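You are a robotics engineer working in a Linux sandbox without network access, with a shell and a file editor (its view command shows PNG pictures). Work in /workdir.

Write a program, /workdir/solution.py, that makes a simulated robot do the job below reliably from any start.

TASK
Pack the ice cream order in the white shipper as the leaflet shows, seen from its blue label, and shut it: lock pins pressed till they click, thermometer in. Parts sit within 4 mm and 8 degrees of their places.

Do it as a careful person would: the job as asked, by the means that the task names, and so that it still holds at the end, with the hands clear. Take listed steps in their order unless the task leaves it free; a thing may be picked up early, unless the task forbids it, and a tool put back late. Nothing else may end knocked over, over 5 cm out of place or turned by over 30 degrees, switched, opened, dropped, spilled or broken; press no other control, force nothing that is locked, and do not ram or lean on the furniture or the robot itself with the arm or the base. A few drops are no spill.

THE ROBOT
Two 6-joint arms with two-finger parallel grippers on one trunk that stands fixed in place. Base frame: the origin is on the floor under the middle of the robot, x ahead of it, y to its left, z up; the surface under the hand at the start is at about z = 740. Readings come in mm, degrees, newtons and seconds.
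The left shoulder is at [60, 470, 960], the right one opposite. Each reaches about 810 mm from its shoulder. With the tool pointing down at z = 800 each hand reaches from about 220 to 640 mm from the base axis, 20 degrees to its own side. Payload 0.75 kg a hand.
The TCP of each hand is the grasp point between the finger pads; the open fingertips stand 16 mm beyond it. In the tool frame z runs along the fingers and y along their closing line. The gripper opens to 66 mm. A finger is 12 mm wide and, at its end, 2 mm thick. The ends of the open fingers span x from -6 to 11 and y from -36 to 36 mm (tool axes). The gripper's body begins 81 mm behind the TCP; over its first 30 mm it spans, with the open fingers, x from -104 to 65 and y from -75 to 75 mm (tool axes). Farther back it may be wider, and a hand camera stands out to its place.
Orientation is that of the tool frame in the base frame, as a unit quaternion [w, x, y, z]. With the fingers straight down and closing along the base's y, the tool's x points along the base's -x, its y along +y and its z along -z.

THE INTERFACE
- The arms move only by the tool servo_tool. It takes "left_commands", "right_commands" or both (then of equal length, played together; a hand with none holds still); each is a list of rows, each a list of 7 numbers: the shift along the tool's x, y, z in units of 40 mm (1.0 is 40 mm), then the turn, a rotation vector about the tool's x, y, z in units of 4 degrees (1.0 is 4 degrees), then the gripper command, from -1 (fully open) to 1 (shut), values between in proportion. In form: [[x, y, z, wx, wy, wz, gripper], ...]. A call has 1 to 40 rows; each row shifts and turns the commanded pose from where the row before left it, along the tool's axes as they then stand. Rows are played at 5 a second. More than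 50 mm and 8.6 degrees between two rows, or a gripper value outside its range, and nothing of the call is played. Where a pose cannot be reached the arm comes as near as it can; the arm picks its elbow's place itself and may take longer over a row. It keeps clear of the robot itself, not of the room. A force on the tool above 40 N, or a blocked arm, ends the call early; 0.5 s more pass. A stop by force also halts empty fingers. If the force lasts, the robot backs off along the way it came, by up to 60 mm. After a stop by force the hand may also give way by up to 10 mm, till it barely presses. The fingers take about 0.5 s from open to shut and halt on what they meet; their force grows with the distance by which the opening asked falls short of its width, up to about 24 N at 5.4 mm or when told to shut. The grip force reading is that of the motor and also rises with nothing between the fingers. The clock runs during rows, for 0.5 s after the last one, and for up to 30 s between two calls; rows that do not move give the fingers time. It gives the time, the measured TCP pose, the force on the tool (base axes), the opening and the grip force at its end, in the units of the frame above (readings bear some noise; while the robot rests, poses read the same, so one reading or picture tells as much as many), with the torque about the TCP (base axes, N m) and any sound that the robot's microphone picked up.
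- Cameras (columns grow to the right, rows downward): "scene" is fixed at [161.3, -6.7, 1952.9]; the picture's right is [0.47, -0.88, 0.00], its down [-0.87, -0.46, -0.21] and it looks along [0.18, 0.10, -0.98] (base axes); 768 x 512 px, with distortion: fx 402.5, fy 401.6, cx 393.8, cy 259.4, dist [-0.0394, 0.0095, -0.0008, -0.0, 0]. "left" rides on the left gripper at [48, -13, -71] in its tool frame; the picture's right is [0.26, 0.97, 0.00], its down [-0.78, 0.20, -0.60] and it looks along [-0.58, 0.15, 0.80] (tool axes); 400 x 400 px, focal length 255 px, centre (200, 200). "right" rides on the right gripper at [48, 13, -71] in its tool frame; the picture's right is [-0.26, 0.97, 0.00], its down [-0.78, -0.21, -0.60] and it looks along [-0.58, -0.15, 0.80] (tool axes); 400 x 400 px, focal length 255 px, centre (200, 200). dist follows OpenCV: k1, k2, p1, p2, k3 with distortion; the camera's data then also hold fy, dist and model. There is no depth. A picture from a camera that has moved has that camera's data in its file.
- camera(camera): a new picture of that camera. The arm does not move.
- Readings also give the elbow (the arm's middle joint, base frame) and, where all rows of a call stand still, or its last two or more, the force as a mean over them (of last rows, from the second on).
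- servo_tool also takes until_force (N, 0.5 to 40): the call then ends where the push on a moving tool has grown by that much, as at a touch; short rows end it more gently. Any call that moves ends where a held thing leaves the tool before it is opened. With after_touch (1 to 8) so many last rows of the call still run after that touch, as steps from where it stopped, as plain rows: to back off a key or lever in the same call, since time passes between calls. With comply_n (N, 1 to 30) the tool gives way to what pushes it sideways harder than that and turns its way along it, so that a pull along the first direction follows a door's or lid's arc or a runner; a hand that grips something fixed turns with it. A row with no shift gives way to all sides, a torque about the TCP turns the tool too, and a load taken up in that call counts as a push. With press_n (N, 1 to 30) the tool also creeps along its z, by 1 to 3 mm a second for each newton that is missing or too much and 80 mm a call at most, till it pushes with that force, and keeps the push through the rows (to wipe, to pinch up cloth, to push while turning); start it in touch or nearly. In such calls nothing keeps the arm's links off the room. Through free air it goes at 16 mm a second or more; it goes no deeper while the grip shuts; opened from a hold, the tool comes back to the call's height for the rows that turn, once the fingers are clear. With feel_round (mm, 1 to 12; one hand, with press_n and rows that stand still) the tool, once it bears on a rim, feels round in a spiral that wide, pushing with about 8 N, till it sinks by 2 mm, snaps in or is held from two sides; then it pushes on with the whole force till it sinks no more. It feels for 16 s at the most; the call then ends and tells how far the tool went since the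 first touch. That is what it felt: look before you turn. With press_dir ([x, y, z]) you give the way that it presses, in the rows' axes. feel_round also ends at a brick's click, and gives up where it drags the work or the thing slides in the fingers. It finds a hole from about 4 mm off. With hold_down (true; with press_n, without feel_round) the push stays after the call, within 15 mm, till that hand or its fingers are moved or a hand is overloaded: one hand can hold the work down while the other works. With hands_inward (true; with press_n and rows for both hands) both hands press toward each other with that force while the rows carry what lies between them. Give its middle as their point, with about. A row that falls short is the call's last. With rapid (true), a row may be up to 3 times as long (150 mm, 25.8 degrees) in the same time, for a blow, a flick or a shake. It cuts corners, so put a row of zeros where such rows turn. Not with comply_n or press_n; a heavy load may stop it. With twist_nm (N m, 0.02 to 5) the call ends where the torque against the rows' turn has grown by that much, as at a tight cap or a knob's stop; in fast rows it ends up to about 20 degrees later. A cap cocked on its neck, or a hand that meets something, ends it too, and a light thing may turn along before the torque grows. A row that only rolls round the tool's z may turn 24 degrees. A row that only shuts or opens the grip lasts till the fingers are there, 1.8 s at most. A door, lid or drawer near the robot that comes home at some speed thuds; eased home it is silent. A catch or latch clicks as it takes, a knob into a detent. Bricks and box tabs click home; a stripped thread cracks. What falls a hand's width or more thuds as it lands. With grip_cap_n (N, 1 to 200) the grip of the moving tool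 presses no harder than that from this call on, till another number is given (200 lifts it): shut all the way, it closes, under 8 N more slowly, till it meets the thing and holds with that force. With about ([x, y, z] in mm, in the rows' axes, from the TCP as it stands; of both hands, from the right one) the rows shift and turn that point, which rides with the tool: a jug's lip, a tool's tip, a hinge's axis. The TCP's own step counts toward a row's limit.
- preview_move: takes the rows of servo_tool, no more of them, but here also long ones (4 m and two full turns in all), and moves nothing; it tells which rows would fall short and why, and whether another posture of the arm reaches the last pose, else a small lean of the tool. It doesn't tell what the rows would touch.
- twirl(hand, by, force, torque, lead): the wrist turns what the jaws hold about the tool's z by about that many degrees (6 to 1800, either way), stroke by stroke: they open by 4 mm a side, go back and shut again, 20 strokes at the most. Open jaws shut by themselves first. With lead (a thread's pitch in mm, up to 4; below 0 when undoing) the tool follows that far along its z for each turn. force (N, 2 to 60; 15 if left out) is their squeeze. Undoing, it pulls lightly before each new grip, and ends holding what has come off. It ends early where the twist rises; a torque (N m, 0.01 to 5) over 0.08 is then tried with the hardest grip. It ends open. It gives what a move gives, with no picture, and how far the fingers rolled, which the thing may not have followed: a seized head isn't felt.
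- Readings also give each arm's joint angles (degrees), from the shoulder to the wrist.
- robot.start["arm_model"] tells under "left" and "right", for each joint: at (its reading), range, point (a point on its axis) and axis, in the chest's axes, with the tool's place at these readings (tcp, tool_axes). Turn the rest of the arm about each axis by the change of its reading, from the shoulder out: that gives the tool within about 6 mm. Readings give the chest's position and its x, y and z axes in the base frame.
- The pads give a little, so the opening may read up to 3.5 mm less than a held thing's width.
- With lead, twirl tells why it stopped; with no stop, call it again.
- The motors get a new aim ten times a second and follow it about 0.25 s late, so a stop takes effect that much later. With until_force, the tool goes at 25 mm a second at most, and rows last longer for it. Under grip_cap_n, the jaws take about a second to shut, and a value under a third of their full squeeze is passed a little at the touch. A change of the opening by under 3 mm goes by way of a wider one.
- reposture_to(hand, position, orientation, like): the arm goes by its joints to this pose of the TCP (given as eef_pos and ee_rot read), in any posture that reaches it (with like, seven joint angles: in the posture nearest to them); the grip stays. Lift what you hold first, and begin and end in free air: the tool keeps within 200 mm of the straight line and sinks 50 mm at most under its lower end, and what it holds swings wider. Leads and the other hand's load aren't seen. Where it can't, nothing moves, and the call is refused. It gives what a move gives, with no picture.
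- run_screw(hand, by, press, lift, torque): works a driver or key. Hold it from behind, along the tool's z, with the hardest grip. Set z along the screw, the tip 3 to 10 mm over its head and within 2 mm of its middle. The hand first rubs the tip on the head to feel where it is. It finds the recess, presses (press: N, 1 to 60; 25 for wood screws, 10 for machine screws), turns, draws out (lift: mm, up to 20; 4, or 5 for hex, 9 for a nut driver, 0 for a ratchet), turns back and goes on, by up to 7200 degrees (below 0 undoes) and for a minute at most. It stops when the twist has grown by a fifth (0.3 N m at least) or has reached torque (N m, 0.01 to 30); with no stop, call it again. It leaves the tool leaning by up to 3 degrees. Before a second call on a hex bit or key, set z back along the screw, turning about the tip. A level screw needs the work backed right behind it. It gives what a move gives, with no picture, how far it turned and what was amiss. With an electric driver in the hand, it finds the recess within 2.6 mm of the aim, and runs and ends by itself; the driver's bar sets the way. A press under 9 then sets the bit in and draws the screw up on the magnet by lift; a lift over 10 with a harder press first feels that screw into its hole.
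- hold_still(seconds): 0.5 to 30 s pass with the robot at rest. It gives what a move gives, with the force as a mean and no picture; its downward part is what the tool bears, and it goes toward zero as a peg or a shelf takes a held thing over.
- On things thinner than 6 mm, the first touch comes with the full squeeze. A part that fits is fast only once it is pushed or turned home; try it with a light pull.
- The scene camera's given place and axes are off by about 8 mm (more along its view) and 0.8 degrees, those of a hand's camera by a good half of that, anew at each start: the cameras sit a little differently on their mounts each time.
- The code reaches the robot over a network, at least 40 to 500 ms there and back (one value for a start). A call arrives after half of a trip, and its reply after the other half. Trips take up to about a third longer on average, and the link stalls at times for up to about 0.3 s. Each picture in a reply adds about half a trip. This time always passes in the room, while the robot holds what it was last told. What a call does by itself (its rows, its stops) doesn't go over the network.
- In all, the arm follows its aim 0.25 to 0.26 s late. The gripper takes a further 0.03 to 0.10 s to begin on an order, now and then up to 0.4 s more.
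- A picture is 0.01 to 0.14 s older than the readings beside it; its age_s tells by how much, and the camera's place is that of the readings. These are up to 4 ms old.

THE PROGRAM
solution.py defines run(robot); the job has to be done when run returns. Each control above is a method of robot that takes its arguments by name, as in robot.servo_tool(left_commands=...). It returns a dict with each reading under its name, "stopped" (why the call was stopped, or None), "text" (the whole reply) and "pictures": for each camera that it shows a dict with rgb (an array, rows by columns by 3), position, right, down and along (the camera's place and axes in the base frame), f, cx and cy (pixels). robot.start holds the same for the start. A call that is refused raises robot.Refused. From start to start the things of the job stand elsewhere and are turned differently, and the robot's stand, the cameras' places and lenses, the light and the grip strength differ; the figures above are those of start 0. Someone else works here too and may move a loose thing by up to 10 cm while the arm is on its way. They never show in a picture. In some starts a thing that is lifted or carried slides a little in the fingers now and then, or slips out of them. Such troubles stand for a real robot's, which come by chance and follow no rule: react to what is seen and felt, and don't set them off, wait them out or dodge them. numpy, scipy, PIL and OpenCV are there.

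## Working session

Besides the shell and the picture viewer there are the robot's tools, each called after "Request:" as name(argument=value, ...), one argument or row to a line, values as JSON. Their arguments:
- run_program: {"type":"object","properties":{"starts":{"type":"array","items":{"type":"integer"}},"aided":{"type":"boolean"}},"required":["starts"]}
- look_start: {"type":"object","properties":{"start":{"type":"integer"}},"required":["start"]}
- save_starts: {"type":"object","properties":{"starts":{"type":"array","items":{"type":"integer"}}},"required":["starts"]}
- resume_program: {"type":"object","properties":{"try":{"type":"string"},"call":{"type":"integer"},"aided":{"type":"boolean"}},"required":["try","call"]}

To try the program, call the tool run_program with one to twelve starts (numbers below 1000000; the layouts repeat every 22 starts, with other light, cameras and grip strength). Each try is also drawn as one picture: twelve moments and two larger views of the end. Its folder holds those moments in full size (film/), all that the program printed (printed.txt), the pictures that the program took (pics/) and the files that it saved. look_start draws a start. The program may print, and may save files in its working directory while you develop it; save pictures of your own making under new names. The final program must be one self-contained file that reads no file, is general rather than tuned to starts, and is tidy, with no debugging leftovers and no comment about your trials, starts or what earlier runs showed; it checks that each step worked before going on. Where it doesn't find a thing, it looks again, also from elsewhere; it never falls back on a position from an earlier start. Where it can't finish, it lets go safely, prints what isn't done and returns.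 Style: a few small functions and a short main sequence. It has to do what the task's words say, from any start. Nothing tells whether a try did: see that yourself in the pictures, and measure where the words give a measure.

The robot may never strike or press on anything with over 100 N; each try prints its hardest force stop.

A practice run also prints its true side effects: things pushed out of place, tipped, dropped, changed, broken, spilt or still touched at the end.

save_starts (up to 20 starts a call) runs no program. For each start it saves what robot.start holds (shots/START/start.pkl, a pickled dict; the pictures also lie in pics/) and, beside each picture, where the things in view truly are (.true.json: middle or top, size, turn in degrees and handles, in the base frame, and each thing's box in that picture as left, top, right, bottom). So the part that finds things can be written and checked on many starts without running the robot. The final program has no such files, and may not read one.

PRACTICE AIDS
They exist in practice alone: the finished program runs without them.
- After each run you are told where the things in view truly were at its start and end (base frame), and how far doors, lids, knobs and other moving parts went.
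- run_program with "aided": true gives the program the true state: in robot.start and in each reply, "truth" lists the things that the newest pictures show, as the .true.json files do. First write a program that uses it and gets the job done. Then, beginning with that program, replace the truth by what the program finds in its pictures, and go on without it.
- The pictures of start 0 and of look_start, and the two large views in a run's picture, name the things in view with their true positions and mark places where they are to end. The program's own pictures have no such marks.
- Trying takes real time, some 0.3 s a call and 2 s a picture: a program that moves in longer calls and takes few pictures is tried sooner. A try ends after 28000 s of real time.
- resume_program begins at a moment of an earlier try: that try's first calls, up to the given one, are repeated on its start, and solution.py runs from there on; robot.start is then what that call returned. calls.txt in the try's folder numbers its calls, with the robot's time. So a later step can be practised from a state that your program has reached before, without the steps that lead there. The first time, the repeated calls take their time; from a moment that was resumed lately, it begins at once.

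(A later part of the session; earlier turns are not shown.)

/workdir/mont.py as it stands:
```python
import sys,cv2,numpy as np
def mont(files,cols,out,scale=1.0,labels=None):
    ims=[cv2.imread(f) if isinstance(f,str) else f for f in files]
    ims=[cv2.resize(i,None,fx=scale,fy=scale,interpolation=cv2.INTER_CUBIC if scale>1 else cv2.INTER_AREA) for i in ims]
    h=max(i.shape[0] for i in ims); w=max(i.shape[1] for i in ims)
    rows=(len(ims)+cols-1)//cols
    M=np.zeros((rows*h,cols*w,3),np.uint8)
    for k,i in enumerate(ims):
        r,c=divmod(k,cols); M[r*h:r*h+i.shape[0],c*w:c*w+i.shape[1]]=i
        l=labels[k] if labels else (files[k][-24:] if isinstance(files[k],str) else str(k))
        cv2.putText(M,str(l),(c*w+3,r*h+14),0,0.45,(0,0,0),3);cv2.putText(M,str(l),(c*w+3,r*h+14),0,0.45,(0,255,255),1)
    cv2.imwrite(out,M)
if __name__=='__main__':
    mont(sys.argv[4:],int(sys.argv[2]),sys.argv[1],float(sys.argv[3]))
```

```bash
cd /workdir && cat src/k_skills.py src/l_drag.py src/z_main.py
```

```text
# ---------------------------------------------------------------- picking up and putting down

def stand_off(world, arm, pose):
    """A pose back from a grasp, where the wide open fingers are clear of everything."""
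    back = pose @ at(z=-30)
    return raised(arm, back, max(35, 15 - world.terrain().gap(carry(back, finger_points(OPEN)), 12)))


def lose(thing, why):
    """Marks a thing, or what it is seated in, as lost."""
    while thing.home:
        thing = thing.parent
    thing.put(thing.pose)
    thing.found = False
    raise Trouble(f"the {thing.name} {why}")


def confirm(world, arm, thing):
    """Looks at a thing, which has to be where it is believed to be."""
    if world.look(arm).shows(thing) is False:
        thing.loosen(8, 3, thing.kind.tips)
        if not world.look(arm).shows(thing):
            lose(thing, "has moved")


def check_hold(arm):
    """Makes sure that the fingers still hold the thing."""
    if not -3.9 < arm.width - arm.grasp.width < 3 or arm.width < 0.6:
        thing, arm.held = arm.held, None
        lose(thing, "is not in the hand")


def allow_slip(arm, amount):
    arm.held.doubt(amount * np.array([2, 0.2, 2, 0.5, 4, 0.3]), arm.pose @ PADS)


def seize(world, arm, thing, grasp):
    """Closes the hand on a thing, and looks at it twice on the way."""
    arm.opening = OPEN
    travel(world, arm, stand_off(world, arm, thing.pose @ grasp.pose))
    thing.loosen(2, 1)
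    confirm(world, arm, thing)
    arm.opening = min(grasp.width + SLACK, OPEN)
    arm.slide(raised(arm, thing.pose @ grasp.pose, 28))
    thing.loosen(1, 0.5)
    confirm(world, arm, thing)
    arm.settle(raised(arm, thing.pose @ grasp.pose, 0), 1.2, 8)
    note("at grasp", to_step(inv(thing.pose @ grasp.pose) @ arm.pose), arm.joints.round())  #D
    arm.grip(grasp.width + 8)
    arm.grip(0)
    note("gripped", arm.width)  #D


def withdraw(world, arm):
    """Opens a little and draws the hand clear."""
    arm.grip(arm.width + 9)
    arm.held = None
    arm.slide(raised(arm, arm.pose, 26), 6)
    arm.slide(stand_off(world, arm, arm.pose), 20)
    arm.grip(OPEN)


def take(world, arm, thing, grasp):
    """Grips a thing, which the fingers centre between them and which rides with the hand from then on."""
    seize(world, arm, thing, grasp)
    pads = grasp.pose @ PADS
    slip = to_step(inv(thing.pose @ pads) @ arm.pose @ PADS) * [1, 0, 1, 0, 1, 0]
    thing.put(arm.pose @ PADS @ inv(pads @ to_pose(slip)), arm)
    thing.doubt([1, 0.3, 1, 0.8, 1, 0.5], arm.pose @ PADS)
    arm.held, arm.grasp, thing.clicked = thing, grasp, False
    check_hold(arm)


def witness(world, arm):
    """Has the other arm look at what this one holds, from the side and slantwise to the fingers' closing line."""
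    def dislike(sights, _=None):
        return 14 * abs(sights[..., Z] + 0.6) + 4 * abs(abs(unit(sights[..., :2]) @ arm.pose[:2, Y]) - 0.65)

    other, point = arm.other, (arm.held.middle + arm.held.pose[:3, 3]) / 2
    sight = point - other.camera.pose[:3, 3]
    aside = norm(unit(sight) - other.pose[:3, :3] @ unit(FOCUS - other.camera.local[:3, 3]))
    if aside < 0.2 and norm(sight) < 400 and dislike(unit(sight)) < 2.5:
        return world.look(other)
    return inspect(world, point, 290, dislike)


def find_in_hand(world, arm, view):
    """Searches a view for the held thing, which may have swung or slid far between the fingers."""
    thing, before, pads = arm.held, arm.held.pose, arm.pose @ PADS
    for swing in (0, -20, 20, -40, 40, -60, 60, 0):
        thing.put(pads @ about(Y, swing) @ inv(pads) @ before, arm)
        allow_slip(arm, 2.5)
        if (fit(view, thing, world.parts(thing), 0.65) or 0) >= 0.65:
            note("found in hand", swing, to_step(thing.local @ arm.grasp.pose))  #D
            return


def measure(world, arm, place, again=False):
    """Looks how the held thing stands to a place; with both hands' cameras where it has to fit into something."""
    check_hold(arm)
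    allow_slip(arm, 0.4 if again else 1)
    if place.host:
        place.host.loosen(2, 1)
    view = world.look(arm) if not place.host else world.look(arm.other) if again else witness(world, arm)
    if view.shows(arm.held) is False:
        find_in_hand(world, arm, view)
    if place.host and not world.look(arm).shows(place.host) and not view.shows(place.host):
        confirm(world, arm, place.host)


def wiggle(arm, pose, size):
    """Bears down lightly with the held thing while circling and twisting it about a pose."""
    beat = np.arange(1, 29) * np.pi / 3.5
    swell = size * np.sin(beat / 8)
    poses = pose @ at(swell * np.cos(beat), swell * np.sin(beat)) @ about(Z, 0.4 * swell * np.sin(0.6 * beat))
    arm.follow([solve_joints(arm.side, holding(arm, pose)) for pose in poses], False, 1.7 * size)


def lower(arm, goal, slack=0.0):
    """Lets the held thing down to a pose step by step, and works it in where it catches sooner than the slack allows."""
    thing, lead = arm.held, np.zeros(3)
    sizes = [1.2, 1.8] if thing.kind in (PIN, THERMOMETER) else [2, 3, 4, 5]
    for _ in range(40):
        height = (thing.pose - goal)[Z, 3]
        aim = at(z=height - 6 if height > 8 else 0) @ goal
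        arm.slide(holding(arm, at(*lead) @ aim), 3.5, learn=False)
        left = (thing.pose - goal)[Z, 3]
        note("lower", to_step(inv(goal) @ thing.pose), lead)  #D
        caught = lead[Z] < -2 and left > height - 1.2
        if left < 2 or caught and left < slack:
            return True
        if caught and not sizes:
            break
        if caught:
            wiggle(arm, at(z=left) @ goal, sizes.pop(0))
            note("wiggled", to_step(inv(goal) @ thing.pose))  #D
        lead = np.clip(lead - (thing.pose - aim)[:3, 3] / 2, [-1.5, -1.5, -3], 1.5) * (not caught)
    return False


def press_home(arm):
    """Presses the held pin down ever harder till it clicks."""
    for push in (6, 9, 11, 13, 15, 17):
        if not arm.held.clicked:
            arm.follow([solve_joints(arm.side, raised(arm, arm.pose, -depth)) for depth in (1, 2, 2)], False, push)
            note("pressed", push, to_step(arm.held.pose))  #D
    arm.follow([arm.joints], False)
    return arm.held.clicked


def set_in(world, arm, place, spin):
    """Takes the held thing along the way into a place; tells whether it got there."""
    thing = arm.held
    stations = [place.pose @ station @ spin for station in place.entry] or [at(z=place.depth + 5) @ place.pose @ spin]
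    arm.settle(holding(arm, stations[0]), 1.0 if place.host else 3.0)
    note("over", to_step(inv(stations[0]) @ thing.pose), "in hand", to_step(thing.local @ arm.grasp.pose), arm.joints.round())  #D
    if not all(lower(arm, station) for station in stations[1:]):
        return False
    if thing.kind in (LONG, SHORT) and place.entry:
        measure(world, arm, place, again=True)
        note("entered", to_step(inv(place.pose @ spin) @ thing.pose))  #D
        if abs(thing.pose[Z, X]) > 0.028:
            return False
    end = at(z=place.drop) @ place.pose @ spin
    if thing.kind is PIN and place in world.seats:
        return lower(arm, end, 4) and press_home(arm)
    return lower(arm, end, 9)


def release(world, arm, place, pose):
    """Lets go of the held thing and looks whether it has come to rest at about this pose."""
    thing = arm.held
    check_hold(arm)
    thing.put(pose, place.host)
    thing.loosen(2.5, 3, 2.5)
    withdraw(world, arm)
    if place.host:
        place.host.loosen(2, 1)
        world.look(arm.other)
    confirm(world, arm, thing)


def put(world, arm, place, spin):
    """Carries the held thing to a place, lines it up by sight and sets it in."""
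    def over(height):
        return holding(arm, at(z=place.depth + height) @ place.pose @ spin)

    hold = arm.held.local
    travel(world, arm, over(22))
    for _ in range(5):
        measure(world, arm, place)
        if abs(to_step(arm.held.local @ inv(hold))[4]) > 12:
            raise Trouble(f"the {arm.held.name} has swung in the fingers")
        if place.host:
            arm.slide(over(12))
            measure(world, arm, place, again=True)
        if set_in(world, arm, place, spin):
            return release(world, arm, place, place.pose @ spin)
        arm.slide(over(22), 6)
    raise Trouble(f"the {arm.held.name} does not go in")


def sits(world, thing, place):
    distance, angle = place.misfit(thing.pose)
    if place not in world.seats:
        return distance < 10
    note("misfit", thing.name, distance, angle)  #D
    return thing.clicked and distance < 8 if thing.kind is PIN else distance < 3.3 and angle < 6


def bring(world, thing, goals):
    """Gets a thing to one of the places, in several moves if need be, and tells to which."""
    for _ in range(6):
        checkpoint(world, thing.name)  #D
        if thing.parent in world.arms:
            arm, stops = thing.parent, detours(world, thing, goals, [thing.parent])
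            put(world, arm, *cheapest_stop(world, arm, stops))
        near = min(goals, key=lambda goal: goal.misfit(thing.pose))
        if near.misfit(thing.pose)[0] < 12 and not sits(world, thing, near):
            thing.loosen(2, 2, 2)
            inspect(world, thing.middle, 150 + thing.shape.radius, aslant)
        if sits(world, thing, near):
            return near
        arm, grasp, stops = plan(world, thing, goals)
        take(world, arm, thing, grasp)
        if thing.kind is PIN and near in world.seats and max(near.misfit(thing.pose)) < 12 and press_home(arm):
            release(world, arm, near, near.pose)
        else:
            arm.slide(raised(arm, arm.pose, 18), 5)
            check_hold(arm)
            put(world, arm, *cheapest_stop(world, arm, stops))
    raise Trouble(f"the {thing.name} does not stay in its place")


def set_aside(world, thing, arms):
    places = free_places(world, thing, arms)
    if not places:
        raise Trouble(f"there is no room to set the {thing.name} down")
    bring(world, thing, places)


# ---------------------------------------------------------------- pulling the shipper within reach

FOOTPRINT = SHIPPER.shape.points[(SHIPPER.shape.points[:, Z] < 1) | (abs(SHIPPER.shape.points[:, X]) > 187)][::3]
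FINGER_ROOM = Shape([block(-25, 25, -40, 40, 0, 90)])


def flat_poses(spots):
    """Poses on the table for rows of x, y and yaw."""
    return at(spots[..., 0], spots[..., 1], TABLE) @ about(Z, spots[..., 2])


def spot_of(pose):
    return np.r_[pose[:2, 3], np.degrees(np.arctan2(pose[Y, X], pose[X, X]))]


def packing_needs(world):
    """For each open seat that is hard to reach: the arms, the tool poses on the shipper, their costs and the lift."""
    pose = world.shipper.pose
    for seat in world.open_seats():
        if seat.kind in (LONG, SHORT, BRICK, LID, PIN):
            terrain = Terrain([(SHIPPER.shape, pose)] + [(LID.shape, pose @ at(z=85))] * (seat.kind is PIN))
            tools, costs = options(None, seat.kind, seat.kind.grasps, at(z=4) @ seat.pose, 0, terrain, 6)
            good = (costs < 5) & (tools[..., Z, Z] < -0.6)
            yield world.arms if seat.kind in (BRICK, PIN) else [world.left], inv(pose) @ tools[good], costs[good], seat.depth


def cheapest_spot(seed, free, cost):
    """The cheapest free spot about a seed, found by drawing ever closer samples."""
    spots = seed[None]
    for spread in ([90, 90, 15], [25, 25, 6], [8, 12, 3], [3, 6, 1]):
        tries = np.vstack([spots, spots[RANDOM.integers(len(spots), size=8000)] + RANDOM.normal(0, spread, (8000, 3))])
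        tries = tries[free(tries, 5)][:200]
        spots = tries[np.argsort(cost(tries))[:6]] if len(tries) else spots
    return spots[0]


def drag_route(world, movable):
    """Poses along a free way to where the shipper is easiest to pack; none if it stands well enough."""
    pose, first = world.shipper.pose, world.dividers[0]
    terrain = Terrain(world.parts(world.shipper, *movable) + [(FINGER_ROOM, first.pose)] * (not first.home))
    start, needs = spot_of(pose), list(packing_needs(world))

    def free(spots, margin):
        points = carry(flat_poses(spots), FOOTPRINT)
        trodden = (abs(carry(inv(pose), points)[..., :2]) < SHIPPER.shape.high[:2] + 20).all(-1)
        allowed = (points[..., X] > world.room[0][X]) & (points[..., X] < BACK) & (points[..., Y] < world.room[1][Y])
        return ((terrain.height(points, margin) == TABLE) & (trodden | allowed)).all(-1)

    def cost(spots):
        return norm((spots - start) / [150, 150, 60], axis=1) + sum(
            np.min([effort(arm, flat_poses(spots)[:, None] @ tools, lift) + costs for arm in arms], (0, 2), initial=30)
            for arms, tools, costs, lift in needs)

    goals = np.array([cheapest_spot(start + [0, 0, turn], free, cost) for turn in (0, -90, 90)])
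    gains = cost(start[None]) - cost(goals)
    note("berth", start, cost(start[None]), goals[gains.argmax()], gains)  #D
    nudges = np.array(sorted(grid(range(-80, 81, 4), range(-80, 81, 4), [0]), key=norm))
    for goal in goals[np.argsort(-gains)[:(gains > 2).sum()]]:
        spots = np.linspace(start, goal, int(norm((goal - start) / [20, 20, 6])) + 2)[1:-1]
        fitting = free(spots[:, None] + nudges, 7)
        spots = np.vstack([start, spots + nudges[fitting.argmax(1)], goal])
        if fitting.any(1).all() and free(goal, 5) and abs(np.diff(spots, axis=0)).max() < 40:
            return list(flat_poses(spots[1:]))
    return []


def drag(world, route):
    """Slides the shipper by its wall along the route, as far as one grasp will take it."""
    shipper, poses = world.shipper, np.array([world.shipper.pose, *route])
    corners = carry(poses, SHIPPER.shape.corners[:4])
    holds = carry(poses[1:], [grasp.pose[:3, 3] for grasp in SHIPPER.grasps])
    twists = abs(np.cross(corners[1:, None] - holds[:, :, None], unit(np.diff(corners, axis=0))[:, None])[..., Z].mean(2))
    strains = {arm: taking(arm, SHIPPER, poses, world.terrain(shipper)) for arm in world.arms}
    count = max(np.isfinite(np.maximum.accumulate(costs)).sum(0).max() for costs in strains.values())
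    if count < 2:
        raise Trouble("the shipper is out of reach")
    costs = {arm: strains[arm][:count].max(0) + twists[:count - 1].mean(0) / 40 for arm in world.arms}
    arm = min(costs, key=lambda arm: costs[arm].min())
    seize(world, arm, shipper, cheapest_grasp(shipper, costs[arm]))
    tool = arm.pose
    for pose in [*poses[1:count], poses[count - 1]]:
        tool = pose @ inv(flat_poses(spot_of(shipper.pose))) @ tool
        arm.slide(raised(arm, tool, 0), 5, learn=False)
        shipper.put(pose)
        shipper.loosen(5, 3, 1.5)
        confirm(world, arm, shipper)
        note("dragged", to_step(inv(pose) @ shipper.pose), to_step(inv(tool) @ arm.pose), arm.width)  #D
        if abs(arm.width - 18) > 7 or norm((arm.pose - tool)[:3, 3]) > 12:
            break
    withdraw(world, arm)
    shipper.put(flat_poses(spot_of(shipper.pose)))
    shipper.loosen(4, 2)
    confirm(world, arm, shipper)


def draw_near(world):
    """Pulls the shipper closer if the arms could not pack it where it is; small things in its way go aside first."""
    for _ in range(5):
        if world.berth and max(world.berth.misfit(world.shipper.pose)) < 6:
            return
        small = [thing for thing in world.cups + world.pins + [world.thermometer] if not thing.home]
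        route = drag_route(world, small + [thing for thing in world.things if thing.home])
        if not route:
            break
        world.reserved = [(SHIPPER.shape, pose) for pose in route]
        swept = Terrain(world.reserved)
        for arm in world.arms:
            if arm.held:
                set_aside(world, arm.held, [arm])
        for thing in small:
            if thing.parent is not world.rack and swept.height(carry(thing.pose, thing.shape.corners), 10).max() > TABLE:
                set_aside(world, thing, world.arms)
        world.reserved = []
        checkpoint(world, "drag")  #D
        drag(world, route)
    world.berth = Place(SHIPPER, None, world.shipper.pose, 0)


# ---------------------------------------------------------------- the job

def take_stock(world):
    """Draws the empty hands clear, and finds again what is lost or no longer shows in its place."""
    for arm in world.arms:
        if arm.held:
            with contextlib.suppress(Trouble):
                check_hold(arm)
        if not arm.held and arm.opening < OPEN:
            withdraw(world, arm)
    world.look()
    for thing in world.things:
        if not thing.found or thing.misses > 1 and not thing.home and thing.parent not in world.arms:
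            note("STOCK", thing.name, thing.found, thing.misses)  #D
            find_again(world, thing)


def review(world):
    """Looks over the packed parts; those that do not sit right are to be done again."""
    packed = [thing for thing in world.things if thing.home]
    for thing in packed:
        thing.loosen(1, 1, 1)
    views = [inspect(world, point, 300) for point in carry(world.shipper.pose, [(-70, 0, 80), (70, 0, 80)])]
    for thing in packed:
        distance, angle = thing.home.misfit(thing.pose)
        note("review", thing.name, distance, angle, [view.shares.get(thing) and round(float(view.shares[thing]), 2) for view in views])  #D
        if all(view.shows(thing, 0.35) is False for view in views):
            thing.home, thing.found = None, False
        elif any(view.shows(thing) for view in views) and (distance > 4 or angle > 8) and not thing.clicked:
            thing.home = None
    return all(thing.home for thing in packed)


def fill(world, seats):
    """Puts the part that is nearest to hand in one of the seats."""
    for arm in world.arms:
        if arm.held and all(seat.kind is not arm.held.kind for seat in seats):
            set_aside(world, arm.held, [arm])
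    draw_near(world)
    spare = [thing for thing in world.things if not thing.home and any(seat.kind is thing.kind for seat in seats)]
    spare.sort(key=lambda thing: (thing.parent not in world.arms, abs(thing.middle - world.shipper.middle)[Y]))
    for thing in spare:
        with contextlib.suppress(Unreachable):
            thing.home = bring(world, thing, [seat for seat in seats if seat.kind is thing.kind])
            thing.put(thing.pose, thing.home.host)
            thing.loosen(1, 1, 1)
            verdict(world, thing, thing.home)  #D
            return
    raise Trouble(f"the {spare[0].name} cannot be grasped as it lies")


def advance(world):
    """Does the next bit of the job; tells whether all is done and checked."""
    if not world.room:
        survey(world)
    take_stock(world)
    for seats in filter(None, map(world.open_seats, world.steps)):
        if seats[0].kind is not LID or world.lid.parent or review(world):
            fill(world, seats)
        return False
    return review(world)


def clear_hands(world):
    """Sets down what is still held, and takes the hands away."""
    for arm in world.arms * 3:
        with contextlib.suppress(Trouble, world.robot.Refused):
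            if arm.held:
                set_aside(world, arm.held, [arm])
            if arm.opening < OPEN:
                withdraw(world, arm)
    for arm in world.arms:
        with contextlib.suppress(Trouble, world.robot.Refused):
            step_back(world, arm)


def run(robot):
    robot = Logged(robot)  #D
    world, tries, done = World(robot), collections.Counter(), False
    resume(robot, world)  #D
    while not done and tries[len(world.open_seats())] < 8:
        tries[len(world.open_seats())] += 1
        try:
            done = advance(world)
        except (Trouble, robot.Refused) as trouble:
            print(f"Mishap: {trouble}.")
            note("MISHAP", trouble)  #D
            checkpoint(world, "mishap")  #D
    clear_hands(world)
    parts = [thing.name for thing in world.things if not thing.home and any(seat.kind is thing.kind for seat in world.seats)]
    print("The order is packed and shut." if done else f"Not done: {', '.join(parts) or 'the last check'}.")
    finish(world)  #D
```

```bash
cd /workdir && cat build.sh && ls dev src old runs | head -150 && cat dev/debug.py 2>/dev/null | head -150
```

```text
#!/bin/bash
# ./build.sh        -> solution.py with development hooks (notes.txt, d/ snapshots)
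# ./build.sh final  -> clean solution.py (lines ending in #D dropped)
cd /workdir
if [ "$1" = final ]; then cat src/*.py | grep -v '#D$' > solution.py; else cat src/*.py dev/hooks.py > solution.py; echo "RESUME = '$1'" >> solution.py; fi
python -c "import ast;ast.parse(open('solution.py').read())" && wc -l solution.py
dev:
c.sh
e1.py
e2.py
e3.py
e4.py
e5.py
e6.py
e7.py
e8.py
ed.py
f1.py
f2.py
f3.py
f4.py
f5.py
f6.py
f7.py
fit0.py
held.py
hooks.py
ideal.py
k.py
lay.py
leaf.py
lint.py
load.py
m.py
m2.py
m3.py
m4.py
m5.py
models0.py
n.sh
ortho.py
replay.py
shapefit.py
show.py
stats.py
t.py
t2.py
tdrag.py
tfind.py
tfing.py
tm.py
tmap.py
tplan.py
tth.py
v.py
xlib.py

old:
src_017
src_024

runs:
003_start0
004_start9
005_start10
005_start7
006_start13
007_start13
008_start15
008_start17
008_start8
009_start1
010_start1
011_start1
012_start12
012_start14
012_start16
012_start19
012_start2
012_start20
012_start21
012_start4
013_start17
013_start7
014_start7
015_start7
016_start29
016_start7
017_start0
017_start1
017_start12
017_start16
017_start4
017_start5
018_start5
019_start5
020_start5
021_start5
022_start12
022_start5
023_start12
024_start0
024_start1
024_start11
024_start12
024_start15
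024_start16
024_start17
024_start19
024_start4
024_start6

src:
a_geometry.py
b_shapes.py
c_kinds.py
d_belief.py
e_vision.py
f_arm.py
g_world.py
h_moves.py
i_find.py
j_plan.py
k_skills.py
l_drag.py
z_main.py
```

```bash
cd /workdir && cat dev/ed.py dev/c.sh dev/load.py dev/stats.py dev/v.py; df -h /workdir | head; free -m
```

```text
def sub(f,a,b):
    import glob
    f=glob.glob(f'/workdir/src/{f}_*.py')[0] if len(f)==1 else f
    s=open(f).read();assert s.count(a)==1,(f,s.count(a),a);open(f,'w').write(s.replace(a,b))
def cut(f,a,b,new):
    import glob
    f=glob.glob(f'/workdir/src/{f}_*.py')[0];s=open(f).read();i=s.index(a);j=s.index(b,i) if b else len(s);open(f,'w').write(s[:i]+new+s[j:])
#!/bin/bash
# c.sh RUN from to [drop]  : notes between two call numbers
awk -v a=$2 -v b=$3 '{n=substr($1,2)+0} n>=a&&n<=b' /workdir/runs/$1/notes.txt | grep -Ev "${4:-CHECK|misfit|REPLY.*stopped}" | sed -E 's/  */ /g; s/\[ /[/g; s/(\.[0-9])[0-9]/\1/g; s/^\[([0-9]+) [0-9]+s\]/\1/' | cut -c1-170 | head -${5:-45}
import glob,sys,pickle,time,json,os
sys.path.insert(0,'/workdir')
from mont import mont
for _f in sorted(glob.glob('/workdir/src/*.py')): exec(compile(open(_f).read(),_f,'exec'))
np.set_printoptions(precision=2,suppress=True,linewidth=170)
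def draw(view,items,s=2,screens=()):
    im=cv2.resize(np.clip(view.image[:,:,::-1],0,255).astype(np.uint8),None,fx=s,fy=s,interpolation=cv2.INTER_CUBIC)
    c,_=cv2.findContours(cv2.resize(view.clear.astype(np.uint8),None,fx=s,fy=s),cv2.RETR_LIST,cv2.CHAIN_APPROX_NONE);cv2.drawContours(im,c,-1,(0,255,255),1)
    for k,(shape,pose,*col) in enumerate(items):
        m=Marks(view,shape,pose,[(a[0],a[1]) for j,a in enumerate(items) if j!=k],2000)
        for u in view.project(carry(pose,m.points[:m.count])): cv2.circle(im,tuple(np.round(((u+.5)*s-.5)*16).astype(int)),12 if s<3 else 30,col[0] if col else (0,255,0) if shape is PIN.shape else (0,0,255),-1,cv2.LINE_AA,4)
    return im
exec(open('/workdir/dev/hooks.py').read())
class Fake:
    def __init__(s,run):
        s.dir=glob.glob(f'/workdir/runs/{run}')[0];s.start=pickle.load(open(s.dir+'/d/start.pkl','rb'));s.truth=s.start.get('truth')
    def camera(s,camera): return {'pictures':{camera:s.pic}}
def seen(w,view): print(" ".join(f"{tag(w, t)}:{s * 100:.0f}" for t, s in view.shares.items() if s is not None))
def load(run,n,after=False):
    r=Fake(run);w=World(r);e=pickle.load(open(f'{r.dir}/d/{n}.pkl','rb'));r.pic=e['pic'];r.truth=e['truth'];f=f'{r.dir}/d/{n}.after.pkl'
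    restore(w,pickle.load(open(f,'rb')) if after and os.path.exists(f) else e['state'])
    w.belief.cov=e['state']['cov'].copy()
    return w,{'left':w.left,'right':w.right,'scene':None}[e['cam']]
def loadcp(run,n):
    r=Fake(run);w=World(r);restore(w,pickle.load(open(f'{r.dir}/d/cp{n}.pkl','rb')));return w
def numbers(run): return sorted(int(os.path.basename(f)[:-4]) for f in glob.glob(f'/workdir/runs/{run}/d/[0-9]*.pkl') if 'after' not in f)
def scatter(x,y,c,title,w=400,h=260):
    im=np.full((h,w,3),255,np.uint8);x=np.array(x,float);y=np.array(y,float);(x0,x1),(y0,y1)=(x.min(),x.max()),np.percentile(y,[0.3,99.7])
    for a,b,k in zip(x,y,c): cv2.circle(im,(int(40+(a-x0)/(x1-x0)*(w-50)),int(h-20-(b-y0)/(y1-y0)*(h-40))),2,(0,0,220) if k>0 else (220,0,0) if k<0 else (0,160,0),-1)
    for t,p in ((title,(60,12)),('%.1f'%y1,(0,24)),('%.1f'%y0,(0,h-20)),('%.1f'%((y0+y1)/2),(0,h//2)),('%.1f'%x0,(35,h-4)),('%.1f'%x1,(w-45,h-4))): cv2.putText(im,t,p,0,.42,(0,0,0))
    return im
import re,sys,glob,numpy as np
np.set_printoptions(precision=1,suppress=True,linewidth=170)
def vec(s): return np.array(s.split(),float)
G=[];O=[];V={}
for f in sorted(glob.glob(f'/workdir/runs/{sys.argv[1]}*/notes.txt')):
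    last=0;name=''
    for l in open(f):
        m=re.match(r'\[(\d+) \d+s\] (.*)',l)
        if not m: continue
        n,t=int(m[1]),m[2];b=re.findall(r'\[([^\]]*)\]',t)
        if t.startswith('plan'): name=' '.join(t.split()[1:3])
        if t.startswith('at grasp'): G.append((np.linalg.norm(vec(b[0])[:3]),n-last,f.split('/')[-2],n,name,vec(b[0])[:3],vec(b[1])))
        if t.startswith('over'): O.append((np.linalg.norm(vec(b[0])[:2]),n-last,f.split('/')[-2],n,name,vec(b[0])[:3],vec(b[2])))
        if t.startswith('VERDICT') and b: V.setdefault(t.split('[')[0].split()[-1],[]).append((round(float(np.linalg.norm(vec(b[0]))),1),int(t.split()[-1])))
        last=n
for L in (G,O):
    print(len(L),'pct',np.percentile([g[0] for g in L],[50,80,95]),'calls',np.bincount([g[1] for g in L]))
    for g in sorted(L,key=lambda g:-g[0])[:6]: print('  ',*g[1:])
for k,v in V.items(): print(k,len(v),'median',np.median([a for a,_ in v]),sorted(v)[-4:])
# usage: v.py RUN "n n n" [cols] [scale]   overlays after the fit -> tmp/a.png (RUN:n picks another run; nb = before fit; nr = raw; n@thing,halfpx[,x,y,z] = zoom)
exec(open('/workdir/dev/load.py').read())
os.system('rm -f /workdir/tmp/a.png')
run=sys.argv[1];ns=sys.argv[2].split() if sys.argv[2]!='all' else [str(n) for n in numbers(run)];ims=[];labels=[]
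for n in ns:
    if ':' in n: run,n=n.split(':')
    n,_,z=n.partition('@');k=min(numbers(run),key=lambda m:abs(m-int(n.rstrip('br'))+.1));labels.append(str(k))
    w,arm=load(run,k,n[-1]!='b');v=w.picture(arm);s=6 if z else 2;im=draw(v,w.parts() if n[-1]!='r' else [],s)
    if z:
        i,*p=z.split(',');t=w.things[int(i)];h=int(p[0]);c=v.project(carry(t.pose,[list(map(float,p[1:])) or t.shape.middle]))[0]
        im=cv2.resize(cv2.getRectSubPix(im,(2*h*s,)*2,tuple((c+.5)*s)),(800,800))
    ims.append(im[::-1,::-1].copy() if arm else im if z else cv2.resize(im,(1200,800))[:,200:1000].copy())
mont(ims,int(sys.argv[3]) if len(sys.argv)>3 else 4,'/workdir/tmp/a.png',float(sys.argv[4])/2 if len(sys.argv)>4 else .5,labels)
Filesystem      Size  Used Avail Use% Mounted on
/dev/vda        252G  5.7G   76G   7% /
               total        used        free      shared  buff/cache   available
Mem:            3984         338        3673          13         192        3646
Swap:              0           0           0
```

```bash
cd /workdir && cat dev/hooks.py; grep -n -E "lock pin|pressed|MISHAP" runs/024_start6/notes.txt | sed -E 's/  */ /g' | cut -c1-150 | head -70
```

```text
# ---- development hooks
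import pickle, time, os, traceback
np.set_printoptions(precision=2, suppress=True, linewidth=190)
MOVES = []
_LOG = {"t": 0, "calls": 0, "pic": 0, "t0": time.time(), "file": None}


def note(*a):
    a = [round(float(v), 2) if isinstance(v, (float, np.floating)) else v for v in a]
    print(f"[{_LOG['calls']} {_LOG['t']:.0f}s]", *a, file=_LOG["file"], flush=True)


def _bodies(w): return w.things + [w.scene, w.left.camera, w.right.camera, w.left, w.right]


def snapshot(w):
    B = _bodies(w); ix = lambda b: None if b is None else B.index(b)
    return dict(mean=w.belief.mean.copy(), cov=w.belief.cov.copy(), room=w.room, berth=w.berth and w.berth.local, clicked=[t.clicked for t in w.things], misses=[t.misses for t in w.things],
                things=[(t.base, ix(t.parent), t.found, t.home and w.seats.index(t.home)) for t in w.things], scene=w.scene.base,
                arms=[dict(bias=a.bias.copy(), friction=a.friction.copy(), command=a.command, opening=a.opening, angles=a.angles, width=a.width,
                           held=ix(a.held), grasp=a.grasp and vars(a.grasp)) for a in w.arms])


def restore(w, s):
    B = _bodies(w); w.belief.mean, w.belief.cov, w.room, w.scene.base = s["mean"].copy(), s["cov"].copy(), s["room"], s["scene"]
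    w.berth = None if s.get("berth") is None else Place(SHIPPER, None, s["berth"], 0)
    for t, c in zip(w.things, s.get("clicked", [])): t.clicked = c
    for t, c in zip(w.things, s.get("misses", [])): t.misses = c
    for t, (base, p, f, h) in zip(w.things, s["things"]):
        t.base, t.parent, t.found = base, None if p is None else B[p], f
        t.home = None if h is None else w.seats[h]
    for a, d in zip(w.arms, s["arms"]):
        vars(a).update(d); a.held = None if d["held"] is None else B[d["held"]]; a.grasp = d["grasp"] and Grasp(d["grasp"]["pose"], d["grasp"]["width"])


class Logged:
    def __init__(s, robot):
        s.robot, s.start, s.Refused, s.world, s.truth = robot, robot.start, robot.Refused, None, robot.start.get("truth")
        os.makedirs("d", exist_ok=True); _LOG["file"] = open("notes.txt", "w")
        if RESUME: s.start = pickle.load(open(f"/workdir/runs/{RESUME.split(':')[0]}/d/start.pkl", "rb"))
        pickle.dump(dict(s.start), open("d/start.pkl", "wb"))

    def __getattr__(s, name):
        def call(**kw):
            _LOG["calls"] += 1
            r = getattr(s.robot, name)(**kw); _LOG["t"] = r.get("time", _LOG["t"]); s.truth = r.get("truth") or s.truth
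            if name == "camera":
                _LOG["pic"] = _LOG["calls"]
                pickle.dump(dict(cam=kw["camera"], pic=r["pictures"][kw["camera"]], state=snapshot(s.world), truth=s.truth), open(f"d/{_LOG['calls']}.pkl", "wb"))
            elif name != "preview_move":
                odd = {k: v for k, v in r.items() if not k.startswith(("left_", "right_", "chest", "left j", "right j")) and k not in ("text", "time", "pictures", "truth", "stops so far", "stopped") and v is not None}
                if odd: note("REPLY", name, odd)
            return r
        return call


def tag(w, t): return t.name[:2] + t.name.split()[-1][:2] * (" " in t.name) + str(w.things.index(t))


def seen(w, view):
    note("look", "L" if view.camera is w.left.camera else "R" if view.camera is w.right.camera else "S",
         " ".join(f"{tag(w, t)}:{s * 100:.0f}{'!' * bool(s < MATCH)}" for t, s in view.shares.items() if s is not None))
    s = snapshot(w); s["cov"] = s["cov"][:1, :1]
    pickle.dump(s, open(f"d/{_LOG['pic']}.after.pkl", "wb")); view.number = _LOG["pic"]


def checkpoint(w, what):
    note("CHECKPOINT", what); pickle.dump(snapshot(w), open(f"d/cp{_LOG['calls']}.pkl", "wb"))


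def keep_views(w, views): pickle.dump([(getattr(v, "number", None), v.pose) for v in views], open("d/views.pkl", "wb")); checkpoint(w, "views")


def report(w):
    for t in w.things:
        c = [q for q in w.robot.truth or [] if all(k in q["name"] for k in t.name.split())]
        if c and t.found:
            q = min(c, key=lambda q: norm(q["centre"] - t.middle))
            note("truth", tag(w, t), t.middle - q["centre"], (to_step(t.pose)[5] - q["yaw"] + 90) % 180 - 90)


def finish(w):
    pickle.dump(MOVES, open("d/moves.pkl", "wb")); note("END real", round(time.time() - _LOG["t0"]), "cpu", round(time.process_time()))


def resume(robot, w):
    robot.world = w
    if RESUME:
        run, n = RESUME.split(":"); restore(w, pickle.load(open(f"/workdir/runs/{run}/d/cp{n}.pkl", "rb"))); _LOG["calls"] = int(n)


def verdict(w, t, seat):
    T = w.robot.truth or []; S = [q for q in T if "insulated" in q["name"]]; c = [q for q in T if all(k in q["name"] for k in t.name.split())]
    if S and c:
        P = at(*S[0]["centre"][:2], 740) @ about(Z, S[0]["yaw"]); m = carry(P @ inv(w.shipper.pose) @ seat.pose, t.shape.middle); q = min(c, key=lambda q: norm(q["centre"] - m))
        note("VERDICT", t.name, P[:3, :3].T @ (q["centre"] - m), "tilt", q["tilt"])
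    else: note("VERDICT", t.name)
31:[46 141s] candidates lock pin (0.39, array([322., 245., 764.]), 1.0) (0.38, array([ 346., -173., 764.]), 1.0) (0.12, array([ 437., -329., 764.]), 1
33:[48 162s] candidates lock pin (0.39, array([ 347., -173., 764.]), 1.0) (0.14, array([810., 813., 764.]), 1.0) (0.12, array([780., 518., 764.]), 1.0
567:[683 1474s] CHECKPOINT lock pin
568:[683 1474s] misfit lock pin 272.64 0.31
569:[683 1474s] plan lock pin left 1.59 start 0.66 2
586:[709 1528s] pressed 6 [547.19 529.07 815.79 -0.86 -0.01 170.87]
588:[710 1529s] pressed 9 [547.21 528.92 810.16 -1.01 -0.11 170.82]
591:[717 1538s] CHECKPOINT lock pin
592:[717 1538s] misfit lock pin 0.16 0.82
593:[717 1538s] misfit lock pin 0.16 0.82
594:[717 1538s] VERDICT lock pin [0.14 0.65 0.5 ] tilt 1
596:[718 1538s] CHECKPOINT lock pin
597:[718 1538s] misfit lock pin 440.32 0.47
598:[718 1538s] plan lock pin left 5.58 start 1.39 120
615:[746 1607s] pressed 6 [583.24 193.3 813.37 -0.19 -0.64 95.85]
616:[747 1609s] pressed 9 [583.33 193.34 812.93 0.05 -1.32 95.41]
617:[748 1611s] pressed 11 [583.67 193.58 812.92 0.02 -2.06 95.04]
618:[749 1613s] pressed 13 [583.69 193.72 812.99 0.13 -2.74 94.78]
619:[750 1615s] pressed 15 [583.98 194.07 812.8 0.22 -3.57 94.56]
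620:[751 1617s] pressed 17 [584.33 194.18 812.79 0.27 -4.39 94.17]
632:[768 1644s] pressed 6 [582.12 193.72 819.4 0.35 -0.63 95.33]
633:[769 1647s] pressed 9 [582.12 193.49 813.9 0.52 -1.19 95.1 ]
634:[770 1649s] pressed 11 [582.48 193.78 813.18 0.51 -2.04 95.09]
635:[771 1650s] pressed 13 [582.74 193.84 813.05 0.49 -2.6 95.06]
636:[772 1652s] pressed 15 [583.01 193.99 813.02 0.53 -3.18 94.99]
637:[773 1654s] pressed 17 [582.88 194.12 812.91 0.65 -3.78 94.84]
649:[789 1681s] pressed 6 [576.77 193.15 819.27 -0.26 -1. 94.37]
650:[790 1683s] pressed 9 [576.53 193.23 813.14 -0.21 -0.96 94.39]
651:[791 1684s] pressed 11 [577. 193.34 812.79 -0.14 -1.45 94.16]
652:[792 1686s] pressed 13 [577.24 193.44 812.76 -0.16 -2.08 93.94]
653:[793 1688s] pressed 15 [577.37 193.65 812.84 -0.04 -2.74 93.64]
654:[794 1690s] pressed 17 [577.53 193.96 812.93 0.05 -3.35 93.47]
666:[810 1716s] pressed 6 [574.59 193.31 817.09 -0.26 -1.21 93.94]
667:[811 1718s] pressed 9 [574.69 193.19 813.07 -0.07 -1.49 93.6 ]
668:[812 1720s] pressed 11 [574.86 193.29 812.94 -0.1 -1.99 93.38]
669:[813 1722s] pressed 13 [575. 193.51 812.75 0.01 -2.81 93.15]
670:[814 1724s] pressed 15 [575.37 193.81 812.78 0.12 -3.73 92.71]
671:[815 1726s] pressed 17 [575.53 194.05 813.04 0.13 -4.63 92.19]
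683:[831 1753s] pressed 6 [571.52 192.78 818.57 -0.84 -0.78 93.58]
684:[832 1755s] pressed 9 [571.31 193.14 813.26 -0.66 -1.09 93.23]
685:[833 1757s] pressed 11 [571.69 193.18 813.06 -0.45 -1.85 92.65]
686:[834 1759s] pressed 13 [571.92 193.24 812.87 -0.25 -2.64 92.29]
687:[835 1761s] pressed 15 [572.17 193.47 812.88 -0.2 -3.28 92. ]
688:[836 1763s] pressed 17 [572.43 193.8 812.87 -0.16 -4.36 91.34]
689:[838 1767s] MISHAP the lock pin does not go in
693:[839 1767s] CHECKPOINT lock pin
705:[853 1796s] pressed 6 [567.53 193.07 819.31 0.13 -0.52 92.75]
706:[854 1798s] pressed 9 [567.38 192.9 813.77 0.41 -0.8 92.59]
707:[855 1800s] pressed 11 [567.34 192.99 812.94 0.56 -1.19 92.44]
708:[856 1802s] pressed 13 [567.57 193.06 812.81 0.53 -1.66 92.44]
709:[857 1804s] pressed 15 [567.75 193.18 812.75 0.49 -2.09 92.38]
710:[858 1806s] pressed 17 [568.02 193.34 812.73 0.42 -2.73 92.32]
715:[867 1819s] MISHAP something is in the left hand's way
718:[868 1819s] CHECKPOINT lock pin
721:[870 1825s] MISHAP the left arm did not get there (stopped in row 9 (left hand): the arm was blocked (hand on something outside); the commanded po
734:[879 1833s] CHECKPOINT lock pin
760:[916 1930s] pressed 6 [557. 193.56 814.73 0.31 0.21 106.27]
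761:[917 1932s] pressed 9 [557.71 193.57 812.34 0.05 -0.59 106.36]
762:[918 1934s] pressed 11 [557.81 193.84 812.24 -0.02 -1.22 106.33]
763:[919 1936s] pressed 13 [558.19 193.91 812.21 0.08 -1.84 106.38]
764:[920 1938s] pressed 15 [558.06 194.25 812.28 0.15 -2.7 105.94]
765:[921 1940s] pressed 17 [558.25 194.57 812.36 0.26 -3.7 105.66]
770:[930 1954s] MISHAP something is in the left hand's way
774:[931 1954s] CHECKPOINT lock pin
777:[933 1962s] MISHAP the left arm did not get there (stopped in row 9 (left hand): the arm was blocked; the commanded pose is now the measured one)
783:[935 1962s] CHECKPOINT lock pin
843:[1013 2131s] pressed 6 [559.11 195.34 819.97 -0.47 -0.57 106.13]
844:[1014 2133s] pressed 9 [558.99 195.41 819.91 -0.12 -0.14 106.04]
845:[1015 2134s] pressed 11 [559.14 195.32 819.79 -0.2 -0.01 106.07]
846:[1016 2137s] pressed 13 [558.79 195.33 813.12 -0.06 -0.04 105.65]
```

```bash
cd /workdir && for r in 4 11 17 19; do echo == $r; grep -E "plan lock pin|pressed|MISHAP|VERDICT lock" runs/024_start$r/notes.txt | sed -E 's/  */ /g' | cut -c1-150 | head -30; done; ls runs/024_start0; cat runs/024_start0/printed.txt | head; tail -3 runs/024_start0/notes.txt | cut -c1-200
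```

```text
== 4
[146 473s] MISHAP the long divider cannot be grasped as it lies
[405 1045s] MISHAP the chocolate cup has moved
[494 1257s] MISHAP something is in the left hand's way
[907 2163s] plan lock pin left 1.48 start 0.64 2
[937 2238s] pressed 6 [532.99 444.54 813.49 -0.33 0. -9.46]
[938 2240s] pressed 9 [533.25 444.49 809.7 -0.53 -0.02 -9.53]
[945 2250s] VERDICT lock pin [-0.24 1.3 0.5 ] tilt 0
[946 2250s] plan lock pin left 1.8 start 0.35 1
[968 2310s] pressed 6 [565.5 109.11 812.63 0.09 -0.1 -24.41]
[969 2312s] pressed 9 [565.29 109.05 809.32 0.14 -0.05 -24.44]
[976 2322s] VERDICT lock pin [ 0.24 -1.3 0.5 ] tilt 0
== 11
[681 1616s] MISHAP something is in the left hand's way
[872 2009s] plan lock pin left 1.3 start 0.48 2
[900 2082s] pressed 6 [547.79 447.47 818.06 0.37 0.02 -52.11]
[901 2084s] pressed 9 [547.63 447.34 813.05 0.23 0.27 -51.98]
[902 2086s] pressed 11 [547.77 447.2 810.07 0.23 0.08 -51.85]
[909 2096s] VERDICT lock pin [-0.31 -0.37 0.5 ] tilt 1
[910 2096s] plan lock pin left 2.93 start 0.34 1
[936 2159s] pressed 6 [591.11 110.84 812.64 0.11 -0.07 -52.4 ]
[937 2161s] pressed 9 [590.94 110.91 810.58 0.09 -0.12 -52.72]
[938 2163s] pressed 11 [591.11 110.76 810.18 -0.02 -0.48 -52.62]
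[945 2173s] VERDICT lock pin [-0.69 0.49 1.5 ] tilt 1
== 17
[285 737s] MISHAP the strawberry cup has moved
[699 1563s] plan lock pin left 1.41 start 0.56 2
[725 1622s] pressed 6 [526.42 429.98 817.17 0.05 -0.07 -57.36]
[726 1624s] pressed 9 [526.2 430.05 812.97 0.05 -0.03 -57.27]
[727 1626s] pressed 11 [526.49 430.17 809.68 0.03 -0.05 -57.24]
[734 1636s] VERDICT lock pin [-0.14 -1.1 0.5 ] tilt 0
[735 1636s] plan lock pin left 1.76 start 0.54 1
[762 1696s] pressed 6 [539.36 91.43 814.57 -0.12 -0.53 -57.65]
[763 1698s] pressed 9 [539.21 91.52 809.26 -0.14 -0.27 -57.56]
[770 1707s] VERDICT lock pin [0.14 1.1 0.5 ] tilt 1
[804 1780s] MISHAP the left arm did not get there (stopped in row 7 (left hand): the held thing left the tool; the commanded pose is now the measured 
== 19
[763 1741s] plan lock pin left 1.39 start 0.61 2
[787 1792s] pressed 6 [560.07 378.53 818.34 0.03 -0.13 -23.08]
[788 1794s] pressed 9 [560.03 378.28 812.62 -0.02 0.02 -23.13]
[789 1796s] pressed 11 [560.03 378.62 809.99 -0.03 0.11 -23.04]
[796 1806s] VERDICT lock pin [ 0.93 -1.44 0.5 ] tilt 0
[797 1806s] plan lock pin right 5.89 start 0.31 1
[824 1866s] pressed 6 [599.07 44.26 816.42 0.35 -0.85 81.31]
[825 1868s] pressed 9 [598.58 44.08 810.06 0.38 -0.66 80.94]
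[832 1878s] VERDICT lock pin [0.96 0.24 1.5 ] tilt 1
d
notes.txt
pics
printed.txt
solution.py
[32 104s] look R brtr3:75 sh0:70 icbr8:97 icbr10:95 icbr9:99 icbr7:97
[34 112s] look R brtr3:83 icbr10:99 icbr9:100
[34 112s] offset [ 0.07 -0.28  0.34 -0.42  1.17  2.16] [0.08 0.15 0.24 0.07 0.15 0.17] [-1.9  -2.13  1.41 -0.05  0.29  0.19]
```

```bash
cd /workdir && grep -l "left the tool" runs/*/notes.txt runs/*/printed.txt runs/*/calls.txt 2>/dev/null | head -20; grep -H -E "left the tool|not in the hand|swung|found in hand" runs/*/notes.txt | sed -E 's/  */ /g' | cut -c1-190 | head -30; dev/c.sh 024_start17 770 860 "CHECK|misfit|lower" 60
```

```text
runs/017_start0/notes.txt
runs/024_start17/notes.txt
runs/017_start0/printed.txt
runs/024_start17/printed.txt
runs/017_start0/notes.txt:[647 1269s] REPLY servo_tool {'stopped': 'stopped in row 10 (right hand): the held thing left the tool; the commanded pose is now the measured one', 'stopped in row
runs/017_start0/notes.txt:[647 1269s] MISHAP the right arm stopped early: stopped in row 10 (right hand): the held thing left the tool; the commanded pose is now the measured one
runs/017_start0/notes.txt:[648 1278s] MISHAP the ice brick is not in the hand
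runs/017_start0/notes.txt:[817 1579s] REPLY servo_tool {'stopped': 'stopped in row 14 (left hand): the held thing left the tool; the commanded pose is now the measured one', 'heard': 'thud',
runs/017_start0/notes.txt:[817 1579s] MISHAP the left arm stopped early: stopped in row 14 (left hand): the held thing left the tool; the commanded pose is now the measured one
runs/017_start0/notes.txt:[819 1592s] MISHAP the ice brick is not in the hand
runs/017_start12/notes.txt:[780 1545s] MISHAP the lock pin is not in the hand
runs/024_start17/notes.txt:[803 1779s] REPLY servo_tool {'stopped in row 7 (left hand)': 'the held thing left the tool; the commanded pose is now the measured one'}
runs/024_start17/notes.txt:[804 1780s] MISHAP the left arm did not get there (stopped in row 7 (left hand): the held thing left the tool; the commanded pose is now the measured one)
770 look L brtr3:84 li1:89 lopi17:100
770 VERDICT lock pin [0.1 1.1 0.5 ] tilt 1
771 look S brtr3:77 sh0:17! dira2:79 li1:84 th19:87 lopi18:91
771 plan thermometer left 21.5 start 0.2 119
773 look L dira2:94 th19:95 sh0:64
775 look L th19:90 dira2:91 sh0:49!
779 at grasp [0.2 1.7 -1.3 -0.1 0.1 0.0] [-29. 39. 115. 25. 73. -166.]
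781 gripped 36.3
782 stop [442.5 560.5 759.0 -90.7 52.3 90.7] 10.0 8.4
784 look L th19:94
785 over [2.9 -0.8 0.5 0.0 -0.1 0.4] in hand [-0.7 0.0 2.0 0.0 -0.4 -0.0] [-2. 39. 101. -38. 67. -38.]
792 look L th19:97
792 plan thermometer left 5.6 start 0.3 119
795 look L th19:95 dira2:95
797 look L th19:98 dira2:93
800 at grasp [-0.6 -0.1 -0.0 0.0 -0.1 -0.0] [-42. 36. 112. 51. 55. 39.]
802 gripped 36.3
803 REPLY servo_tool {'stopped in row 7 (left hand)': 'the held thing left the tool; the commanded pose is now the measured one'}
804 MISHAP the left arm did not get there (stopped in row 7 (left hand): the held thing left the tool; the commanded pose is now the measured one)
809 look S sh0:0! dira2:78 brtr3:80 li1:93 lopi17:92 lopi18:100
809 STOCK shipper True 2
810 look S sh0:0! dira2:79 brtr3:79 li1:93 lopi17:85 lopi18:91
812 look L dira2:78
814 look L brtr3:73 dira2:99
814 candidates shipper (0.6, array([533., 260., 788.]), 1.0)
815 look S sh0:73 brtr3:75 dira2:72 li1:73 lopi18:64
815 STOCK thermometer False 0
817 look L th19:22!
819 look L 
821 look L sh0:81 li1:99 lopi18:100
821 candidates thermometer (0.4, array([434., 546., 769.]), -1.0) (0.1, array([448., 558., 759.]), 0.0) (0.1, array([223., 636., 759.]), 0.0)
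823 look L th19:91
825 look L th19:93 dira2:96
825 plan thermometer left 21.3 start 0.0 119
828 look L dira2:83 th19:97 brtr3:64 sh0:36! li1:74
830 look L dira2:87 th19:93 sh0:34! li1:68
831 at grasp [-0.2 0.1 -1.3 -0.0 0.2 0.2 ] [-27. 52. 82. 30. 88. -152.]
833 gripped 36.3
834 stop [442.5 560.5 759.0 -90.7 52.3 90.7] 10.0 8.4
836 look L th19:95
837 over [-1.4 -0.2 -0.8 0.0 0.0 0.0] in hand [-0.3 0.0 2.1 0.1 -0.5 -0.0] [-2. 39. 101. -38. 67. -38.]
845 look L th19:97
845 plan thermometer left 5.6 start 0.3 119
848 look L th19:98 dira2:91
850 look L th19:97 dira2:97
853 at grasp [-0.0 -0.8 -0.3 -0.0 -0.1 0.1] [-42. 36. 111. 50. 57. 40.]
855 gripped 36.3
856 stop seat 2.8 0
860 look R li1:98 lopi17:91 lopi18:87 th19:97
```

```bash
cd /workdir; dev/c.sh 017_start0 636 665 "CHECK|misfit|lower" 30; echo ....; dev/c.sh 017_start0 805 830 "CHECK|misfit|lower" 30; sed -n '645,649p;815,819p' runs/017_start0/calls.txt | cut -c1-200
```

```text
637 look R sh0:94 icbr7:82 li1:100 stcu11:69 chcu14:81 shdi6:93 picu15:98 shdi5:100
638 look L sh0:81 brtr3:50!25 shdi5:95 picu15:75 picu16:76 lodi4:93 icbr7:71 icbr8:95 icbr9:100 icbr10:98 chcu14:92
638 VERDICT ice brick [-0.0 1.1 0. ] tilt 0
638 plan ice brick right 6.5 [356.7 -142.7 748. 0. 0. 120. ]
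640 look R brtr3:65 icbr9:49!63 icbr8:91 icbr10:44!64
642 look R icbr8:85 brtr3:86 icbr9:43!58 icbr10:60
643 at grasp [-1.1 0.3 -1.6 -0.1 -0.2 0.1] [36.1 50.0 54.3 -6.3 67.4 38.2]
645 gripped 17.7
647 REPLY servo_tool {'stopped': 'stopped in row 10 (right hand): the held thing left the tool; the commanded pose is now the measured one', 'stopped in row 10 (right han
647 MISHAP the right arm stopped early: stopped in row 10 (right hand): the held thing left the tool; the commanded pose is now the measured one
648 MISHAP the ice brick is not in the hand
654 look R brtr3:40!16 icbr9:98 icbr10:86 sh0:30!4
656 look R brtr3:42!28 dira2:76 sh0:49!46 icbr9:86 icbr10:75 lopi18:78 picu16:85
656 candidate ice brick 0.4 [539.7 -130.0 748. 0. 0. 7.2 ]
658 look R brtr3:47!50 icbr8:89 sh0:63 icbr9:86 icbr10:89 icbr7:73
658 plan ice brick right 6.5 [356.7 -142.7 748. 0. 0. 120. ]
660 look R brtr3:72 icbr9:49!67 icbr8:93 icbr10:49!69
662 look R icbr8:88 brtr3:89 icbr9:59 icbr10:41!76
....
807 look L brtr3:51!100 icbr10:82 icbr9:83
809 look L brtr3:52!80 icbr9:91 icbr10:95
813 at grasp [-0.8 1.1 -0.5 -0.4 -0.1 0.3] [64.8 56.7 45.9 -3.4 48.0 6.4]
815 gripped 17.7
817 REPLY servo_tool {'stopped': 'stopped in row 14 (left hand): the held thing left the tool; the commanded pose is now the measured one', 'heard': 'thud', 'stops so far
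817 MISHAP the left arm stopped early: stopped in row 14 (left hand): the held thing left the tool; the commanded pose is now the measured one
819 MISHAP the ice brick is not in the hand
825 look L li1:95
827 look L li1:98
827 candidate ice brick 0.1 [482.7 879.0 740. 0. 0. 63.9]
829 look L icbr9:17!0
829 candidate ice brick 0.0 [336.5 777.0 740. 0. 0. 0.1]
645 1264.5 s servo_tool
646 1266.6 s servo_tool
647 1269.4 s servo_tool
648 1277.9 s servo_tool
649 1279.1 s servo_tool
815 1573.7 s servo_tool
816 1575.7 s servo_tool
817 1579.1 s servo_tool
818 1591.3 s servo_tool
819 1592.1 s servo_tool
```

```bash
cd /workdir && diff -rq src old/src_024; grep -n "0.85" src/i_find.py; cat dev/lint.py | head -40
```

```text
Files src/i_find.py and old/src_024/i_find.py differ
131:    fitted = share(max(range(-24, 25, 6), key=share), 0.85) >= 0.85
import ast,builtins,sys,symtable,re
src=open('/workdir/solution.py').read();top=symtable.symtable(src,'s','exec')
defined={s.get_name() for s in top.get_symbols() if s.is_assigned() or s.is_imported() or s.is_namespace()}|set(dir(builtins));used=set()
def walk(t):
    for s in t.get_symbols():
        if s.is_referenced() and (s.is_global() or t is top):
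            used.add(s.get_name())
            if s.get_name() not in defined: print('undefined',s.get_name(),'in',t.get_name())
    for c in t.get_children(): walk(c)
walk(top);print('unused',sorted(defined-used-set(dir(builtins))))
print('long lines',sum(len(l)>120 and not l.endswith('#D') for l in src.split('# ---- development hooks')[0].split('\n')))
```

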